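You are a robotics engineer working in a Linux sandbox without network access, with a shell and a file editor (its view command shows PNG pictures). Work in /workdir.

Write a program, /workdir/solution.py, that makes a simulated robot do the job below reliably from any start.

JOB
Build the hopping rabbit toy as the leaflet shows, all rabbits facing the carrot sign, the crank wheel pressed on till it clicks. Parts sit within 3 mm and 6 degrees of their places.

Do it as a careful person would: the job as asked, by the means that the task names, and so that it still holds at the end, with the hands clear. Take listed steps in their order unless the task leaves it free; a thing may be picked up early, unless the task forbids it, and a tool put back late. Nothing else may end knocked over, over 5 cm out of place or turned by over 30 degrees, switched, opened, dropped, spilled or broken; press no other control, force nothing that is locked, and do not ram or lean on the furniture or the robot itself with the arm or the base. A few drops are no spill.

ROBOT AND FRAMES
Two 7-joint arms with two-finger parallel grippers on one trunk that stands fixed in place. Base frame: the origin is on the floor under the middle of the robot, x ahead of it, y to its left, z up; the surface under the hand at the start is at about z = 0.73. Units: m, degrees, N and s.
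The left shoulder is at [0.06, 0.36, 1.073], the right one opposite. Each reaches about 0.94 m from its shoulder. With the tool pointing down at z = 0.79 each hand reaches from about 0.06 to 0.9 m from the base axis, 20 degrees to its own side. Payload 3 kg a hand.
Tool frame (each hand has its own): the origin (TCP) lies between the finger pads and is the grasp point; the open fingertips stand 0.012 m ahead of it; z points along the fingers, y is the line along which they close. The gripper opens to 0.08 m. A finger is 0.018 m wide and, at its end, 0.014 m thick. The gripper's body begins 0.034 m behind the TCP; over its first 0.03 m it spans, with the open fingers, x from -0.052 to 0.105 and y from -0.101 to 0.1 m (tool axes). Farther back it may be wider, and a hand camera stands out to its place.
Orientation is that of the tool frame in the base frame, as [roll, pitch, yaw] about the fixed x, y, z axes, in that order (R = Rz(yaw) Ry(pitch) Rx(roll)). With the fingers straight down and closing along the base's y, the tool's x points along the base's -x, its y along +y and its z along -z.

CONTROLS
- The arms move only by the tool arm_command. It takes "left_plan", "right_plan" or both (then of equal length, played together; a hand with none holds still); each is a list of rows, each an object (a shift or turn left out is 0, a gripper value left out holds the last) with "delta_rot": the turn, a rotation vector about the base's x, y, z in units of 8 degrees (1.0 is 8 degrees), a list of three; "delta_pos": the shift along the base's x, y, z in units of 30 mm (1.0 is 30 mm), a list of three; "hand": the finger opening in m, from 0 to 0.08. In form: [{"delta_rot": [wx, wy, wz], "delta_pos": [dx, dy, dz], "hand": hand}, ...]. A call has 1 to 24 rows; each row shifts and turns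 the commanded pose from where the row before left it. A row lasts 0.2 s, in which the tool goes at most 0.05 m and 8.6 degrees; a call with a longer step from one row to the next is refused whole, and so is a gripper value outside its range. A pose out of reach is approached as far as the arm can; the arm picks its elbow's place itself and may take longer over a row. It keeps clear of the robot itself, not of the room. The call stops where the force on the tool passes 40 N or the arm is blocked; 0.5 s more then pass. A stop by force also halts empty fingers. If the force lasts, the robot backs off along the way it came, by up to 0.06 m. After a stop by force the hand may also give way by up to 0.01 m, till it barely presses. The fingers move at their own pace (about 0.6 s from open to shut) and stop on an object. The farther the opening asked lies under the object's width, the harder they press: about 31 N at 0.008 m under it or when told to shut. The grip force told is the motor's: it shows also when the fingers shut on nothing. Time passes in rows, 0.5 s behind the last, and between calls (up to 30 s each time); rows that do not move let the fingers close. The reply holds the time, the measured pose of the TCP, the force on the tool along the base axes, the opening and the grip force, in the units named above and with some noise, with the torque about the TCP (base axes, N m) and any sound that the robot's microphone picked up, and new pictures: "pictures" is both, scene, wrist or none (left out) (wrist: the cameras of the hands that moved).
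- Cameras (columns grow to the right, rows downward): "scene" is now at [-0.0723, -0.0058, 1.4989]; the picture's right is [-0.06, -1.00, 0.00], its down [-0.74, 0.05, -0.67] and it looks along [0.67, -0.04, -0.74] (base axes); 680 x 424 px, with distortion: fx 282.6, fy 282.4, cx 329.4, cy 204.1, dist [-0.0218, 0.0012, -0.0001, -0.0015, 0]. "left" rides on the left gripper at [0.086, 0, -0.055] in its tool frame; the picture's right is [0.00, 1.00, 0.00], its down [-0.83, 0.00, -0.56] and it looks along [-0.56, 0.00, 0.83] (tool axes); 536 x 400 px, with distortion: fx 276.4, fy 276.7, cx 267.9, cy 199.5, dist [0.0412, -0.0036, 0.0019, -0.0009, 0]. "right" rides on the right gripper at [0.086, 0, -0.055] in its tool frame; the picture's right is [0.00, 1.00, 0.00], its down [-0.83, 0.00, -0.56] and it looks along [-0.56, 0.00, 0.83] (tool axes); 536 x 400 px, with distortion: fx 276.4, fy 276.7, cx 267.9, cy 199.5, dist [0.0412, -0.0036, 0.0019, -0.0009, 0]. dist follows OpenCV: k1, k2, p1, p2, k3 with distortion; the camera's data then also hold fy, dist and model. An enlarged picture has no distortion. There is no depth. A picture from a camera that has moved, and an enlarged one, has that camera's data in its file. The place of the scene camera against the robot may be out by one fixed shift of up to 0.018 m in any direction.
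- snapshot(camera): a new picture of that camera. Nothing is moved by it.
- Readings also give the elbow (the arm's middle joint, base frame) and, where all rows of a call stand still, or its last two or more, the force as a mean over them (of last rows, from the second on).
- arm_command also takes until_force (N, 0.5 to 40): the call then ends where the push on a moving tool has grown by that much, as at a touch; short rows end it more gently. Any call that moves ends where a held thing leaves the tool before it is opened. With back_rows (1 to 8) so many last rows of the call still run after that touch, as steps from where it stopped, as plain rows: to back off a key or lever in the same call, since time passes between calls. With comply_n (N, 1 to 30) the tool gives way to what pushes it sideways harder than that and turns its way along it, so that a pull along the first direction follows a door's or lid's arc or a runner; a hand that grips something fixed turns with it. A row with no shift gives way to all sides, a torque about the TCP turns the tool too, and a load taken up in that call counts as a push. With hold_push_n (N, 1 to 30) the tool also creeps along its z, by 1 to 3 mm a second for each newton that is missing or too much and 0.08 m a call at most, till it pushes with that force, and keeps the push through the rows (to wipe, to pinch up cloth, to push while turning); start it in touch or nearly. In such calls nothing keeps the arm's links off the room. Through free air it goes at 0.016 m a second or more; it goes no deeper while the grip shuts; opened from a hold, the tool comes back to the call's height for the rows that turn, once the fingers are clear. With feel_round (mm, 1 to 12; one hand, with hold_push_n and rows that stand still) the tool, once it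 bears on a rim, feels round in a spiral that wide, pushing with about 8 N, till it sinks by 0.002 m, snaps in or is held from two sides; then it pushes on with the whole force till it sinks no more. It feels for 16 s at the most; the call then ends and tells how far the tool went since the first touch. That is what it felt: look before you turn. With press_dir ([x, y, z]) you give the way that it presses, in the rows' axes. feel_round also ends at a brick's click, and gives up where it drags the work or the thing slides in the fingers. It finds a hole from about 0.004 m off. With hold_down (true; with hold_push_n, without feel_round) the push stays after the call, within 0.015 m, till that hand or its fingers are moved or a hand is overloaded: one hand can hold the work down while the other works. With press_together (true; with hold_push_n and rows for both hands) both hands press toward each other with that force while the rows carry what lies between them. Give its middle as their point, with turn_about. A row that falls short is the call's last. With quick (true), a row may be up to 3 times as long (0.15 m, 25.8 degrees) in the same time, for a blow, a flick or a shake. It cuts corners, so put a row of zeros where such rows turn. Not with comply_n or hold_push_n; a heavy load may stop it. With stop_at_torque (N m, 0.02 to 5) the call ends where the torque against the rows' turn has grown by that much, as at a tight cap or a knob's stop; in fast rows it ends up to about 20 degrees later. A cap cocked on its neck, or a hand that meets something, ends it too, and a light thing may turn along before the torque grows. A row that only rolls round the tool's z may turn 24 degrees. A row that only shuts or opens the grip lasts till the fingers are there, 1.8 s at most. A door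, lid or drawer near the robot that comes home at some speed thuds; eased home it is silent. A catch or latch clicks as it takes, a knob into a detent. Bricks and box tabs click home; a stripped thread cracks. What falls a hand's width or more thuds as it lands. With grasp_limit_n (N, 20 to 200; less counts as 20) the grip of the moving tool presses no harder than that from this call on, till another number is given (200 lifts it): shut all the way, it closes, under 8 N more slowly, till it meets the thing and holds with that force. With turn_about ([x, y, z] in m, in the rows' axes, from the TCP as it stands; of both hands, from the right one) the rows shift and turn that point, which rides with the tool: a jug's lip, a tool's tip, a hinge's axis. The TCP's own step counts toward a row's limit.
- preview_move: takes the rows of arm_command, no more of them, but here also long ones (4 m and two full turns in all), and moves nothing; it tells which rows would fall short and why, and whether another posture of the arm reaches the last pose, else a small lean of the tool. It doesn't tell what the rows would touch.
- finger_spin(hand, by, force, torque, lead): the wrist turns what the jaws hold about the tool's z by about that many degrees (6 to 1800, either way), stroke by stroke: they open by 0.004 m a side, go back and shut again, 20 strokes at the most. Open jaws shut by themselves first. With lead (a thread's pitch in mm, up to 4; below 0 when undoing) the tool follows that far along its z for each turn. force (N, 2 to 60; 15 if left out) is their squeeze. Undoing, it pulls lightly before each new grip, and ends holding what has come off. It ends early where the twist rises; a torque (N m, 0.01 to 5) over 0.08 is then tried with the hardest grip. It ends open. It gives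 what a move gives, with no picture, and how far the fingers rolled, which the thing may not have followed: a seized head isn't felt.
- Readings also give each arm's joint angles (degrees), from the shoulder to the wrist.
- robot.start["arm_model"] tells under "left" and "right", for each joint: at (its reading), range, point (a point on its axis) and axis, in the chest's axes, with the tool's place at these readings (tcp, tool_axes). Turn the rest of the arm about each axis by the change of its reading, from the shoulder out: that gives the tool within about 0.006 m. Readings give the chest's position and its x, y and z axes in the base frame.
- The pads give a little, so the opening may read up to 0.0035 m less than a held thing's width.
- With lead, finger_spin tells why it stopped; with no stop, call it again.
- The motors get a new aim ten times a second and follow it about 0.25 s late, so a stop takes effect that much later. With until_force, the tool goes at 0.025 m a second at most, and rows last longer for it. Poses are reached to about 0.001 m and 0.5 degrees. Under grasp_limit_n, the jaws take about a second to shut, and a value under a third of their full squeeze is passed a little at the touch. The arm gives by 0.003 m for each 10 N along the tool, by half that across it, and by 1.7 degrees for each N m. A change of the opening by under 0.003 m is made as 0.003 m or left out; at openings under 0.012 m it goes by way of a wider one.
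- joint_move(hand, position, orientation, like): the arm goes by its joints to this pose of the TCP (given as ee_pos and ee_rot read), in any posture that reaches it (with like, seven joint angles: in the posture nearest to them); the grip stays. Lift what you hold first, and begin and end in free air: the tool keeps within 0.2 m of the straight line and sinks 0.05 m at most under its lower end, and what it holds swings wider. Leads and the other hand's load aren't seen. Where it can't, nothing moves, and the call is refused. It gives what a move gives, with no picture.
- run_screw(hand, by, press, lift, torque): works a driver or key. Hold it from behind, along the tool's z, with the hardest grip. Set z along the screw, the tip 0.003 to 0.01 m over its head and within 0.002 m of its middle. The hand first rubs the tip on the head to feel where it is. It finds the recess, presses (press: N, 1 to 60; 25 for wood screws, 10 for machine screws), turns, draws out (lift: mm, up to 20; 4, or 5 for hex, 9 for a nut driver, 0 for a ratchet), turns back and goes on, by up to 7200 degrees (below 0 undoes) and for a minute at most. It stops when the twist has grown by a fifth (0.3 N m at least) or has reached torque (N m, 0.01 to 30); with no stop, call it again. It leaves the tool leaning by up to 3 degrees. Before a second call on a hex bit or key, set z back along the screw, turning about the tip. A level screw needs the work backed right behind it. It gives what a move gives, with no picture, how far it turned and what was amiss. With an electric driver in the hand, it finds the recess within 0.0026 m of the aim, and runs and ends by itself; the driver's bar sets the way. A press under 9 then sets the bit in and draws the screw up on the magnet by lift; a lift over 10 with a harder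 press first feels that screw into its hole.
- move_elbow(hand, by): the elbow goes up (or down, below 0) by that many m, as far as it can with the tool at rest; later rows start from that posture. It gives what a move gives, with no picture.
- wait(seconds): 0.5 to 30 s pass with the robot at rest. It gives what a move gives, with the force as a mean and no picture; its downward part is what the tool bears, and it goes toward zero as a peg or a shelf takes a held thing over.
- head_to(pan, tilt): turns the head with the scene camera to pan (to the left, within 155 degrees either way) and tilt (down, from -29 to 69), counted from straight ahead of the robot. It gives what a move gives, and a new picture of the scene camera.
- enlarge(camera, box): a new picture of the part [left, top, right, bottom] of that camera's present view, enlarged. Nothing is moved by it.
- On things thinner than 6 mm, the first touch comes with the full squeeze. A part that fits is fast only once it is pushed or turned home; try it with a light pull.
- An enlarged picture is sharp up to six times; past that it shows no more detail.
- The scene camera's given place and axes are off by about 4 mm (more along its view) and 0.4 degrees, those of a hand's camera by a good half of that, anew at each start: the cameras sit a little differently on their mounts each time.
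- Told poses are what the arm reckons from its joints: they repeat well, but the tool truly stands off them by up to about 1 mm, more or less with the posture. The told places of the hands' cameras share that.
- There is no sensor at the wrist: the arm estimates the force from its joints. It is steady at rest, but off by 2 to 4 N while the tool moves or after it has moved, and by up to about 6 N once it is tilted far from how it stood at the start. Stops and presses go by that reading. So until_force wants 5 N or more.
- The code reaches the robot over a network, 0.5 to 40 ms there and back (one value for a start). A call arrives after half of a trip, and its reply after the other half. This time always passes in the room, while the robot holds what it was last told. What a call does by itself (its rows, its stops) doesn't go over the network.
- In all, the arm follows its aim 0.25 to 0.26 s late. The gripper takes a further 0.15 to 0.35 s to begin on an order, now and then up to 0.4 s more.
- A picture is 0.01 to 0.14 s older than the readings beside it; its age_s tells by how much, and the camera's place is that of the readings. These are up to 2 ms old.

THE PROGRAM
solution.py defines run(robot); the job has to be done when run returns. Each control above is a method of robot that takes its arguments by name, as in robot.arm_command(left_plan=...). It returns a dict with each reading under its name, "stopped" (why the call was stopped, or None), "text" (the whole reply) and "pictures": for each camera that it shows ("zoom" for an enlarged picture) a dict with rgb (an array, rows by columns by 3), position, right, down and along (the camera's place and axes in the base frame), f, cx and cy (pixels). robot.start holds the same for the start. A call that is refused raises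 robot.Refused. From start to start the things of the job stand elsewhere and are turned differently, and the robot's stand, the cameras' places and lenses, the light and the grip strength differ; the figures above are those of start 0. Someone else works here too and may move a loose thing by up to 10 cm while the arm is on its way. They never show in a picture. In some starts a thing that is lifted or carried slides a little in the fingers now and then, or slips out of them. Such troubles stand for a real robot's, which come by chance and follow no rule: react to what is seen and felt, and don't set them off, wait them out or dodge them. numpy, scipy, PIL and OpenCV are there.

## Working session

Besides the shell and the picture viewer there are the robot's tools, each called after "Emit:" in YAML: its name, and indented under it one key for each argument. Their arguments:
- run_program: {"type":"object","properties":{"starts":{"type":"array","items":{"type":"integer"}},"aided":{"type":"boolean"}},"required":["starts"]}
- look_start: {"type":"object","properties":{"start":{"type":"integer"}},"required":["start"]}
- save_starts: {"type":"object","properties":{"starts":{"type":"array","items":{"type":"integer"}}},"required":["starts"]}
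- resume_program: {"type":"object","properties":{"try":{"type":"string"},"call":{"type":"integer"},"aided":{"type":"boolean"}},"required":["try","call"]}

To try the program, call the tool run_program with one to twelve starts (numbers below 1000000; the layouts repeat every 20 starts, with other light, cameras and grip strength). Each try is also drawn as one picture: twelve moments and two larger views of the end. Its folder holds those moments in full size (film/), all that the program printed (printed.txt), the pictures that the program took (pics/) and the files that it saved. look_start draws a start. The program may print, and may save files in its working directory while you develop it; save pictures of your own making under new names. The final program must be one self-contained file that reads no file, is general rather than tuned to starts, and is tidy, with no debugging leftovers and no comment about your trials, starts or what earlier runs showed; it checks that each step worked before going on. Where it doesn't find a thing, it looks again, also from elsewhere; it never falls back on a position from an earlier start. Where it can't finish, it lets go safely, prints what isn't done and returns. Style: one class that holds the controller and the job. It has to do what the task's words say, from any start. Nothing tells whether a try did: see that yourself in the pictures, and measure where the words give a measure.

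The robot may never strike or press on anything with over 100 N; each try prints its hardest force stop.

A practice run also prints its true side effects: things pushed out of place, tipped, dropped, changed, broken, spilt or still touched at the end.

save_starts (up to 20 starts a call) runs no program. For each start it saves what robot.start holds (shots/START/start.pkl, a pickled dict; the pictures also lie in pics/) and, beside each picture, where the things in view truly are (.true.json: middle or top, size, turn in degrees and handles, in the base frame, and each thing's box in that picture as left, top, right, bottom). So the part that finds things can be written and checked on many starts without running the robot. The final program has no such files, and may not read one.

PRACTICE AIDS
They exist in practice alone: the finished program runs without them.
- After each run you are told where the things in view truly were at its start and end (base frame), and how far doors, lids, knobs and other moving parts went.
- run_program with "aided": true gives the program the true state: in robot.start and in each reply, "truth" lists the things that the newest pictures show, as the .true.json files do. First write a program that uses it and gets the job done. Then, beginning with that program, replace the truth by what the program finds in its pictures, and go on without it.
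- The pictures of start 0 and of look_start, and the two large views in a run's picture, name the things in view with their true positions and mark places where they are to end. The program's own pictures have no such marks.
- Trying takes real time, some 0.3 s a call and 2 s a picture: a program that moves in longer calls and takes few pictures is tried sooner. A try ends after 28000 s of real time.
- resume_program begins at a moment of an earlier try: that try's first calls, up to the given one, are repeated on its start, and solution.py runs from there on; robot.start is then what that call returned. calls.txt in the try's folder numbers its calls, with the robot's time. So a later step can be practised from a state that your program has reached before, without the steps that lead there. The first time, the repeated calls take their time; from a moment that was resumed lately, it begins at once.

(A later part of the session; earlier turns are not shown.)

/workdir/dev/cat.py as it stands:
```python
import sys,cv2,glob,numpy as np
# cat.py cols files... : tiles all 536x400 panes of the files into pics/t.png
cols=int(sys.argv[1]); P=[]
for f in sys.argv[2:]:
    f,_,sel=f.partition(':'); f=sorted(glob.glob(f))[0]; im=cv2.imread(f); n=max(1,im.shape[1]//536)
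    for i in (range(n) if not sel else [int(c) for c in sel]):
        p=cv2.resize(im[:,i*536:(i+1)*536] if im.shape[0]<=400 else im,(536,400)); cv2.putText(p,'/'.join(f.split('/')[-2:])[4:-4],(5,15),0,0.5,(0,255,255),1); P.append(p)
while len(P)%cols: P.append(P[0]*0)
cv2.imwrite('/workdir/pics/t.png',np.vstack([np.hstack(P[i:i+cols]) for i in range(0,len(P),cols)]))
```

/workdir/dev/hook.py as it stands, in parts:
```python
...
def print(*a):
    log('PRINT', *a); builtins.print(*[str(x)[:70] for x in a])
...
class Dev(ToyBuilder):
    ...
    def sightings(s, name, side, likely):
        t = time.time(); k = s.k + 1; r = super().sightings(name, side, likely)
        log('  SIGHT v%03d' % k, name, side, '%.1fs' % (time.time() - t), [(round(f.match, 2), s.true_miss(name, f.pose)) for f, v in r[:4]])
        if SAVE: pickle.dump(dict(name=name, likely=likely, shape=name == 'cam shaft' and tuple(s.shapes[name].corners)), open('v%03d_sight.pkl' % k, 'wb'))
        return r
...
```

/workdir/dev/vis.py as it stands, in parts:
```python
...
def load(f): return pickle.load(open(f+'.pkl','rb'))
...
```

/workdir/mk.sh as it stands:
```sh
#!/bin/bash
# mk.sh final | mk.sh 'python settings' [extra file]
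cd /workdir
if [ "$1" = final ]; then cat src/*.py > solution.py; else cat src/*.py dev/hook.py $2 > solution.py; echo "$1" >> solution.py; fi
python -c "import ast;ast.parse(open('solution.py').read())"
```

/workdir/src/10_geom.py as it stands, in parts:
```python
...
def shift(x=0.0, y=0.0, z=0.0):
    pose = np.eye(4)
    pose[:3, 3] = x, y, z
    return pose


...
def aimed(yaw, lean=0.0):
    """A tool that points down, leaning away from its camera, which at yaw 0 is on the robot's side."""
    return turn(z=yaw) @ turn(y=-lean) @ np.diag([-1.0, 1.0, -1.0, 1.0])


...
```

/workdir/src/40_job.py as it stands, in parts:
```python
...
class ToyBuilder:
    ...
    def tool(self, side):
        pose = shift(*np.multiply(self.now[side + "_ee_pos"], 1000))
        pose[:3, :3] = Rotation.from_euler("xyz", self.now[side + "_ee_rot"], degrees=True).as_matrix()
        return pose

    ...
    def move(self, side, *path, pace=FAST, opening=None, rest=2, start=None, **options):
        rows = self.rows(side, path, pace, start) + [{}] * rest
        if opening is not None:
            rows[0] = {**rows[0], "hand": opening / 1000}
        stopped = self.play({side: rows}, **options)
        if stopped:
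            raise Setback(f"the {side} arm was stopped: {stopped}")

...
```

View /workdir/runs/036_start3/film.png

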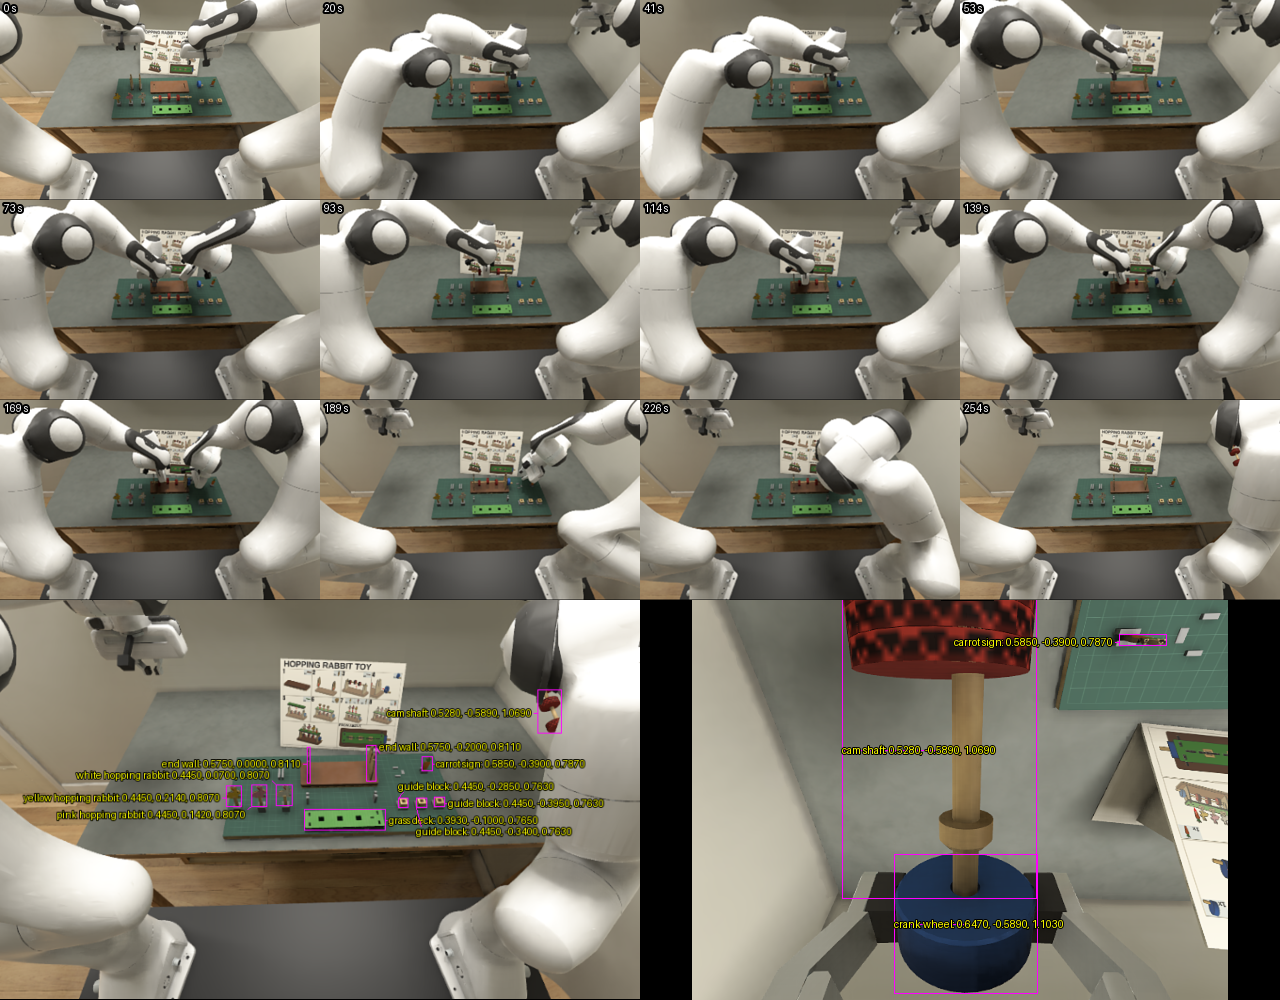

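```bash
cd /workdir && sed -i 's/\[(round(f.match, 2), s.true_miss(name, f.pose)) for f, v in r\[:4\]\]/*["%.2f %s" % (f.match, s.true_miss(name, f.pose)) for f, v in r[:3]]/' dev/hook.py; echo "--- 11"; dev/lg 036_start11 170 | awk '/SIGHT/{f=1} f&&!/resurvey/' | head -22; echo '--- 22';  dev/lg 036_start22 170 | awk '/INSPECT/{f=1} f' | head -24; dev/lg 036_start22 170 | grep resurvey | tail -8;  echo '--- 12';  dev/lg 036_start12 170 | awk '/== carrot/{f=1} f&&!/ move /' | head -16; grep -c UNWIND runs/036*/log.txt
```

```text
--- 11
 SIGHT v044 crank wheel right 39.7s [(np.float64(0.94), array([-0.1, 0.8, 1.])), (np.float64(0.94), array([-0.1, 0.8, 1.])), (np.float64(0.94), array([-0.1, 0.8, 1.])), (
 move c190 t231 r err [-0.2 -0.4 0.4] F [-2.6, 0.0, 0.5] gap 79.7 at [767. -178. 1040.] q [-5 39 28 71 -18 75 -62]
 CONFIRM v052 crank wheel match 0.74 [60.52 -111.07 56.28 0.32 0.31 0.3] true [0.3 1.2 0.7]
== deck call 193 t 231
 PLAN deck left w 58 tcp [0. 22. 8.7] lean/yaw 0 -90 -> 0 -90 to plinth [0. 0. 100.] 0.0s
 move c194 t235 r err [0. -0.2 -0.2] F [-2.5, 0.6, -1.0] gap 79.7 at [640. -440. 1100.] q [-20 5 13 108 -1 67 -7]
 move c195 t240 l err [-0.5 0.1 -0.4] F [0.2, 0.5, 0.4] gap 76.4 at [592. 73. 814.] q [12 33 16 114 -15 34 -52]
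 v053 c196 pick deck +0 moved [0.81 0.21 -0.33 0.25 -0.04 0.35] match 0.98 true [0.5 0.8 0.2]
 move c197 t243 l err [-0.2 -0.3 -0.7] F [0.2, 0.5, 0.9] gap 76.4 at [593. 73. 768.] q [14 39 14 113 -17 30 -50]
 v054 c198 pick deck +0 moved [-0.11 -0.14 -0.13 0.07 -0.09 0.] match 0.98 true [0.4 0.7 0.]
 move c199 t245 l err [-0.2 -0.3 -0.7] F [0.2, 0.5, 0.9] gap 57.2 at [593. 73. 768.] q [14 39 14 113 -17 30 -50]
 move c200 t246 l err [0. 0. -0.4] F [0.9, -0.3, -1.6] gap 57.2 seat [-181.4 0.63 -59.2 -0.4 0.31 0.2] q [12 35 16 114 -16 33 -51]
 move c201 t249 l err [-0.6 -0.2 0.1] F [0.5, 1.0, -1.4] gap 57.2 seat [-0.6 -0.11 58.52 -1.9 0.01 0.01] q [12 52 16 64 -13 65 -63]
 v055 c202 measure_held deck +0 moved [-0.07 0.08 0.47 0.5 -0.18 -0.03] match 0.96 true [-0.5 1.1 -0.]
 move c203 t252 l err [0.3 -0.4 -0.2] F [-0.5, -0.9, 1.0] gap 57.2 seat [0.31 -0.35 27.28 -1.9 -0.17 -0.02] q [11 54 16 65 -13 62 -63]
 v056 c204 measure_held deck +0 moved [-0.01 -0.01 0.03 -0.02 -0.05 -0.] match 0.97 true [0.6 0.9 0.3]
 v057 c205 set_right deck +0 moved [0.01 0.6 0.51 -0.12 0.06 -0.02] match 0.95 true None
 v057 c205 tab_places plinth +0 moved [-0.42 -0.47 -0.01 -0. -0. 0.02] match 0.96 true [-0.7 0.3 1.]
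 v057 c205 tab_places left wall +0 moved [-0. 0.01 -0. -0.5 -0. -0.] match 0.86 true [-1.2 0.5 1.5]
 v057 c205 tab_places right wall +0 moved [0.02 0.05 0.03 -0.59 0.01 -0.03] match 0.86 true [-0.4 0.6 0.5]
 tabs [0.95 1.16]
 move c206 t254 l err [0.6 -0.1 -0.3] F [0.5, -0.2, 1.9] gap 57.2 seat [0.6 0.97 20.2 -1.91 -0.21 -0.04] q [11 54 16 65 -13 61 -63]
--- 22
== INSPECT call 512
 move c513 t646 l err [0.7 0.1 0.] F [0.8, 1.6, 1.5] gap 79.9 at [641. 539. 1100.] q [-13 9 -4 102 1 68 -18]
 move c514 t649 r err [0.3 0.1 0.3] F [-0.5, -0.4, -1.3] gap 79.9 at [488. -69. 997.] q [16 -7 19 148 17 15 -19]
 v150 c516 inspect plinth +12 moved [-1.76 -0.28 1.61 0.12 -0.04 0.67] match 0.81 true [-1.9 -2.4 1.9]
 v151 c518 check right wall +0 moved [0.1 -0.33 0.1 -0.09 0.01 0.03] match 0.50 true [-0.4 -1. 0.2]
PRINT the right wall is not where it should be
 v152 c520 check left wall +0 moved [2.35 -0.61 -1.94 0.36 -2.58 -0.3] match 0.74 true [-2.7 -5.3 -1.3]
 v153 c522 check cam shaft +0 moved [-0.9 0.79 0.86 1.15 1.48 0.42] match 0.70 true [-2.4 -2.3 3.9]
 v154 c524 check crank wheel +0 moved [7.87 -0.98 -11.88 0.13 -20.2 -0.22] match 0.75 true [7.2 -0.4 -11.8]
PRINT the crank wheel does not sit right
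 v155 c526 check deck +0 moved [-1.95 6.02 0.06 -0.27 -0.05 -0.28] match 0.69 true [-4.1 3.5 1.]
PRINT the deck does not sit right
 v156 c528 check left guide +0 moved [0. 0. 0. -0. 0. 0.] match 0.00 true [-2.7 -3.9 0.9]
PRINT the left guide is not where it should be
 v157 c530 check middle guide +0 moved [-0.06 0.52 0.61 -0.09 0.01 -0.02] match 0.29 true [-2.1 -2.4 1.4]
PRINT the middle guide is not where it should be
 v158 c532 check right guide +0 moved [0.05 0.42 0.6 -0.09 0.02 -0.] match 0.29 true [-1.4 -1.5 1.2]
PRINT the right guide is not where it should be
 v159 c534 check yellow rabbit +0 moved [-0. -0.54 0.97 -0.07 -0.16 0.81] match 0.67 true [-2.5 -2. 1.9]
 v160 c536 check pink rabbit +0 moved [-0.29 0.12 0.6 -0.02 -0.49 0.53] match 0.68 true [-1.7 -2.4 1.9]
 v161 c538 check white rabbit +0 moved [-0.11 0.05 1.21 0.2 0.11 0.84] match 0.74 true [-2.8 -4.7 2.8]
 v162 c540 check carrot sign +0 moved [0.08 0.2 0.78 -0.33 0.3 0.71] match 0.61 true [-0.5 -0.8 0.6]
PRINT the carrot sign does not sit right
crank roll -17.798374251327285
 v207 c665 resurvey mat +6 moved [-0.15 -0.01 0.02 -0.02 0.02 0.01] match 0.81 true None
 v207 c665 resurvey plinth +5 moved [-1.15 2.78 -0.15 -0.01 -0.02 -0.47] match 0.41 true [-2.8 58. 2.]
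 v208 c668 resurvey mat +6 moved [0.01 -0.03 -0.09 -0. 0.01 0.] match 0.81 true None
 v208 c668 resurvey plinth +5 moved [76.09 -30.98 0.09 0.05 -0.01 -4.41] match 0.40 true [91.7 48.5 1.2]
 v209 c671 resurvey mat +6 moved [-0.18 -0.4 -0.01 -0.07 0.05 -0.05] match 0.80 true None
 v209 c671 resurvey plinth +5 moved [0.32 2.47 0.44 0.05 0. 0.07] match 0.37 true [-1.2 58.2 2.6]
 v210 c674 resurvey mat +6 moved [-0.01 -0.09 0.02 -0. -0. -0.] match 0.80 true None
 v210 c674 resurvey plinth +5 moved [-0.88 2.22 -0.05 0.05 -0.01 0.13] match 0.34 true [-2.3 57.5 2.1]
--- 12
== carrot sign call 430 t 490
 PLAN carrot sign right w 5 tcp [-0. -1.8 50.2] lean/yaw 30 90 -> 30 90 to deck [0. -82. -3.] 0.0s
 v121 c434 pick carrot sign +0 moved [-0.58 2.79 0.11 0. -0.14 0.01] match 0.41 true [-1.2 -37.8 27.]
PRINT the carrot sign is not where it should be; trying again
== RECOVER carrot sign 1 call 434
 v122 c437 resurvey mat +0 moved [-0.02 0.19 0.24 0.09 -0.01 -0.] match 0.88 true None
 v122 c437 resurvey plinth +11 moved [0.62 0.24 0.36 0.16 -0.37 0.34] match 0.80 true [-0.1 1. 0.2]
 SIGHT v123 carrot sign right 23.3s [(np.float64(0.61), array([-12.9, 134.2, -8.7])), (np.float64(0.6), array([-12.5, -3.6, 27.1])), (np.float64(0.59), array([-22.2, -23.
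 CONFIRM v131 carrot sign match 0.58 [93.45 -123.94 2.92 -125.61 10.69 118.88] true [-13.5 134.7 -9.]
 CONFIRM v132 carrot sign match 0.56 [78.23 -254.3 4.9 -6.29 -31.56 -9.85] true [-11. 3.5 26.]
 SIGHT v133 carrot sign left 14.5s [(np.float64(0.74), array([-194.8, 593.6, -23.2])), (np.float64(0.69), array([-197.8, 590. , -26.2])), (np.float64(0.67), array([-53.3,
 CONFIRM v138 carrot sign match 0.54 [-159.72 346.48 -19.98 9.35 80.92 10.64] true [-194.9 595.7 -22.8]
 CONFIRM v139 carrot sign match 0.68 [-162.32 349.68 -15.52 10.97 86.35 3.44] true [-197.3 593.8 -22.]
PRINT no hand can take the carrot sign from where it is; trying again
== RECOVER carrot sign 2 call 481
 v140 c484 resurvey mat +0 moved [-0.76 -0.62 -0.54 -0.2 0.1 -0.17] match 0.88 true None
runs/036_start11/log.txt:0
runs/036_start12/log.txt:0
runs/036_start22/log.txt:1
runs/036_start3/log.txt:12
```

```bash
cd /workdir && python dev/cat.py 3 'runs/036_start22/m150*' 'runs/036_start22/m154*' 'runs/036_start12/m131*' 'runs/036_start12/m121*:1' && dev/lg 036_start11 170 | grep -B3 'falls short' | head -12;  dev/lg 036_start22 150 | grep -B3 -A3 UNWIND
```

```text
== yellow rabbit call 301 t 361
 PLAN yellow rabbit left w 5 tcp [-0. -1. 88.1] lean/yaw 15 -90 -> 15 -90 to right guide [0. 0. -16.] 0.1s
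 move c302 t363 r err [132. 444.7 -38.8] F [-1.7, 0.2, -1.5] gap 40.0 at [772. 5. 1061.] q [23 61 18 27 -18 88 31]
PRINT the right arm falls short; trying again
== RECOVER yellow rabbit 1 call 302
 move c303 t364 r err [129.6 444.7 -29.8] F [-0.7, -1.0, -0.9] gap 40.0 at [770. 5. 1070.] q [23 60 18 27 -18 89 31]
PRINT the right arm falls short; trying again
== RECOVER yellow rabbit 2 call 303
 move c304 t365 r err [128.7 443.7 -26.6] F [-3.6, 0.5, -0.3] gap 40.0 at [769. 4. 1073.] q [23 60 18 27 -18 90 31]
PRINT the right arm falls short; trying again
== RECOVER yellow rabbit 3 call 304
 move c305 t366 r err [126.7 442.9 -18.4] F [-2.2, 0.3, -2.4] gap 40.0 at [767. 4. 1082.] q [23 60 18 25 -18 91 30]
 v093 c299 pick left guide +0 moved [-0.13 0.23 -0.11 -0.01 0.06 0.03] match 0.98 true [-1. -0.3 0.2]
 move c300 t396 r err [0.1 0.8 -0.1] F [0.0, 1.2, 1.1] gap 21.1 at [494. -135. 778.] q [-112 -31 145 135 44 25 -4]
 move c301 t397 r err [-0.4 0.1 0.1] F [0.2, 0.9, -1.2] gap 21.1 seat [-131.16 -252.3 -63.07 -0.06 -0.02 0.22] q [-108 -26 140 137 38 27 1]
UNWIND right [-108.2, -26.4, 140.5, 136.8, 37.6, 27.4, 1.1]
 move c302 t402 r err [0.2 -0.3 -0.5] F [-0.3, 0.9, -0.5] gap 21.1 seat [16.94 -558.07 226.28 -0.06 -0.02 0.22] q [-79 21 79 107 -22 70 7]
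 move c304 t409 r err [-0.3 -0.4 0.1] F [-0.1, 0.5, 1.0] gap 21.1 seat [-0.28 -0.3 54.05 0.24 -0.12 0.02] q [25 45 22 76 -17 62 49]
 v094 c306 measure_place deck +0 moved [-1.28 -1.45 0.87 0.08 -0.18 0.01] match 0.95 true [-0.4 -0.5 0.1]
```

View /workdir/pics/t.png

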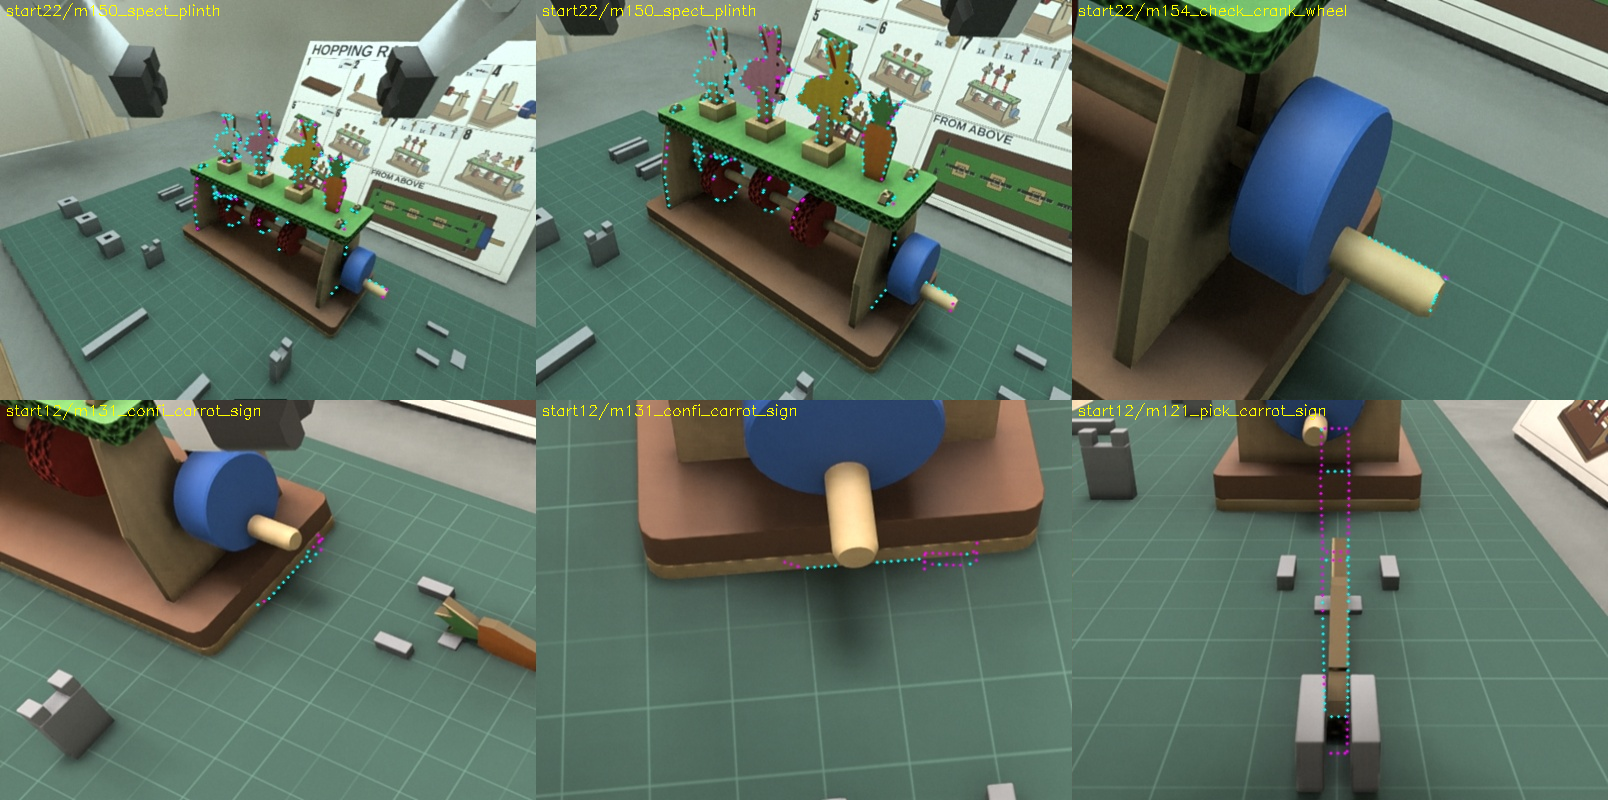

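```bash
cd /workdir && python - <<'E'
import pickle,numpy as np
for k in (20,60,100,130,150):
    d=pickle.load(open('runs/036_start22/v%03d.pkl'%k,'rb')); print(k,{n:'%.0e'%abs(np.linalg.det(d['at'][n])-1) for n in ('mat','plinth','deck','right wall')})
E
ls runs/036_start3/state*|tail -14|tr '\n' ' '
cat > dev/x61.py <<'E'
def MAIN(d):
    P=builtins.print; r=d.robot.r; s='right'
    q0=np.array([11.4,-0.3,4.2,122,0,58.3,15.5]); q=np.array(d.now['right_joint angles']); P(q)
    def jm(like,dz=0,dx=0):
        try:
            d.now=r.joint_move(hand=s,position=list(np.add(d.now['right_ee_pos'],[dx,0,dz])),orientation=d.now['right_ee_rot'],like=list(like)); P('ok',np.round(d.now['right_joint angles']),d.now['right_ee_pos'],d.now['clock']); return True
        except r.Refused as e: P('refused',str(e)[:150])
    if not jm(q0):
        for share in (0.25,0.5,0.75,1): jm(q+(q0-q)*share)
E
./mk.sh "RESUME='/workdir/runs/036_start3/state_181.pkl'" dev/x61.py
```

```text
20 {'mat': '6e-16', 'plinth': '6e-14', 'deck': '6e-16', 'right wall': '3e-15'}
60 {'mat': '2e-15', 'plinth': '3e-10', 'deck': '2e-15', 'right wall': '3e-10'}
100 {'mat': '2e-15', 'plinth': '3e-08', 'deck': '3e-08', 'right wall': '3e-08'}
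130 {'mat': '2e-15', 'plinth': '2e-04', 'deck': '2e-04', 'right wall': '2e-04'}
150 {'mat': '2e-15', 'plinth': '1e-02', 'deck': '1e-02', 'right wall': '1e-02'}
runs/036_start3/state_11.pkl runs/036_start3/state_145.pkl runs/036_start3/state_181.pkl runs/036_start3/state_183.pkl runs/036_start3/state_185.pkl runs/036_start3/state_187.pkl runs/036_start3/state_189.pkl runs/036_start3/state_191.pkl runs/036_start3/state_193.pkl runs/036_start3/state_195.pkl runs/036_start3/state_197.pkl runs/036_start3/state_199.pkl runs/036_start3/state_44.pkl runs/036_start3/state_82.pkl 
```

Emit:
resume_program:
  try: "runs/036_start3"
  call: 180
  aided: true

```text
start 3: the program ran to its end; ended at 234 s after 6 calls; force stops 0; side effects: hop crank is still touched; picture: runs/037_start3/film.png
truly, at the start (base frame, m): end wall middle [0.585, 0.09, 0.804], turned -90.0 degrees; end wall middle [0.585, 0.145, 0.804], turned -90.0 degrees; cam shaft middle [0.47, -0.107, 0.779], turned -146.0 degrees; grass deck middle [0.393, -0.1, 0.765], turned -90.0 degrees; guide block middle [0.445, -0.285, 0.763], turned -90.0 degrees; white hopping rabbit middle [0.445, 0.07, 0.807], turned -90.0 degrees; guide block middle [0.445, -0.34, 0.763], turned -90.0 degrees; pink hopping rabbit middle [0.445, 0.142, 0.807], turned -90.0 degrees; guide block middle [0.445, -0.395, 0.763], turned -90.0 degrees; yellow hopping rabbit middle [0.445, 0.214, 0.807], turned -90.0 degrees; carrot sign middle [0.585, -0.39, 0.787], turned -90.0 degrees; crank wheel middle [0.585, -0.309, 0.772], turned 163.0 degrees; toy plinth middle [0.575, -0.1, 0.759], turned -90.0 degrees; cam toy board middle [0.515, -0.1, 0.757], turned -90.0 degrees; cam toy leaflet middle [0.817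, -0.119, 0.863], turned -96.0 degrees
truly, at the end (base frame, m): end wall middle [0.575, -0.2, 0.811], turned -90.0 degrees; end wall middle [0.575, 0.0, 0.811], turned -90.0 degrees; cam shaft middle [0.527, -0.586, 1.07], turned -1.0 degrees; grass deck middle [0.393, -0.1, 0.765], turned -90.0 degrees; guide block middle [0.445, -0.285, 0.763], turned -90.0 degrees; white hopping rabbit middle [0.445, 0.07, 0.807], turned -90.0 degrees; guide block middle [0.445, -0.34, 0.763], turned -90.0 degrees; pink hopping rabbit middle [0.445, 0.142, 0.807], turned -90.0 degrees; guide block middle [0.445, -0.395, 0.763], turned -90.0 degrees; yellow hopping rabbit middle [0.445, 0.214, 0.807], turned -90.0 degrees; carrot sign middle [0.585, -0.39, 0.787], turned -90.0 degrees; crank wheel middle [0.647, -0.587, 1.103], turned -6.0 degrees
[-146.4  -24.   115.5   97.6   22.4   73.   -35.4]
refused it found no way there; nothing moved
refused it found no way there; nothing moved
refused it found no way there; nothing moved
refused it found no way there; nothing moved
refused it found no way there; nothing moved
built 4 calls 182 clock 0
```

```bash
cd /workdir && cat > dev/x61.py <<'E'
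def MAIN(d):
    P=builtins.print; r=d.robot.r; s='right'
    q0=np.array([11.4,-0.3,4.2,122,0,58.3,15.5]); q=np.array(d.now['right_joint angles']); P(q,d.now['right_elbow'])
    def jm(like,pos=None):
        try:
            d.now=r.joint_move(hand=s,position=pos or d.now['right_ee_pos'],orientation=d.now['right_ee_rot'],**({} if like is None else dict(like=list(like)))); P('ok',np.round(d.now['right_joint angles']),d.now['right_ee_pos'],d.now['clock']); d.goal[s]=d.tool(s); return True
        except r.Refused as e: P('refused',str(e)[:50])
    jm(q); jm(None)
    if jm(q0,[0.6,-0.4,1.1]): return
    for x,y,z in ((600,-400,1100),(520,-360,1100),(450,-360,1100)):
        d.move(s,shift(x,y,z)@aimed(0)); P(np.round(d.now['right_joint angles']))
        if jm(q0): return
    d.now=r.move_elbow(hand=s,by=0.1); P(np.round(d.now['right_joint angles']))
E
./mk.sh "RESUME='/workdir/runs/036_start3/state_181.pkl'" dev/x61.py
```

```text
(no output)
```

Emit:
resume_program:
  try: "runs/036_start3"
  call: 180
  aided: true

```text
start 3: the program ran to its end; ended at 241 s after 6 calls; force stops 0; side effects: hop crank is still touched; picture: runs/038_start3/film.png
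truly, at the start (base frame, m): end wall middle [0.585, 0.09, 0.804], turned -90.0 degrees; end wall middle [0.585, 0.145, 0.804], turned -90.0 degrees; cam shaft middle [0.47, -0.107, 0.779], turned -146.0 degrees; grass deck middle [0.393, -0.1, 0.765], turned -90.0 degrees; guide block middle [0.445, -0.285, 0.763], turned -90.0 degrees; white hopping rabbit middle [0.445, 0.07, 0.807], turned -90.0 degrees; guide block middle [0.445, -0.34, 0.763], turned -90.0 degrees; pink hopping rabbit middle [0.445, 0.142, 0.807], turned -90.0 degrees; guide block middle [0.445, -0.395, 0.763], turned -90.0 degrees; yellow hopping rabbit middle [0.445, 0.214, 0.807], turned -90.0 degrees; carrot sign middle [0.585, -0.39, 0.787], turned -90.0 degrees; crank wheel middle [0.585, -0.309, 0.772], turned 163.0 degrees; toy plinth middle [0.575, -0.1, 0.759], turned -90.0 degrees; cam toy board middle [0.515, -0.1, 0.757], turned -90.0 degrees; cam toy leaflet middle [0.817, -0.119, 0.863], turned -96.0 degrees
truly, at the end (base frame, m): end wall middle [0.575, -0.2, 0.811], turned -90.0 degrees; end wall middle [0.575, 0.0, 0.811], turned -90.0 degrees; cam shaft middle [0.487, -0.4, 1.07], turned -1.0 degrees; grass deck middle [0.393, -0.1, 0.765], turned -90.0 degrees; guide block middle [0.445, -0.285, 0.763], turned -90.0 degrees; white hopping rabbit middle [0.445, 0.07, 0.807], turned -90.0 degrees; guide block middle [0.445, -0.34, 0.763], turned -90.0 degrees; pink hopping rabbit middle [0.445, 0.142, 0.807], turned -90.0 degrees; guide block middle [0.445, -0.395, 0.763], turned -90.0 degrees; yellow hopping rabbit middle [0.445, 0.214, 0.807], turned -90.0 degrees; carrot sign middle [0.585, -0.39, 0.787], turned -90.0 degrees; crank wheel middle [0.607, -0.401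, 1.104], turned -6.0 degrees
[-146.4  -24.   115.5   97.6   22.4   73.   -35.4] [0.235, -0.3329, 1.347]
ok [-145.  -25.  114.   98.   24.   73.  -36.] [0.6401, -0.5869, 1.1001] 234.6
ok [-143.  -27.  110.   97.   26.   74.  -38.] [0.6399, -0.587, 1.1] 235.3
refused it found no way there; nothing moved
[-90. -18.  80. 116.  18.  68. -18.]
ok [  2.  -2.  -7. 117.  -0.  65.  -4.] [0.5994, -0.4008, 1.1002] 240.7
built 4 calls 183 clock 237.2
```

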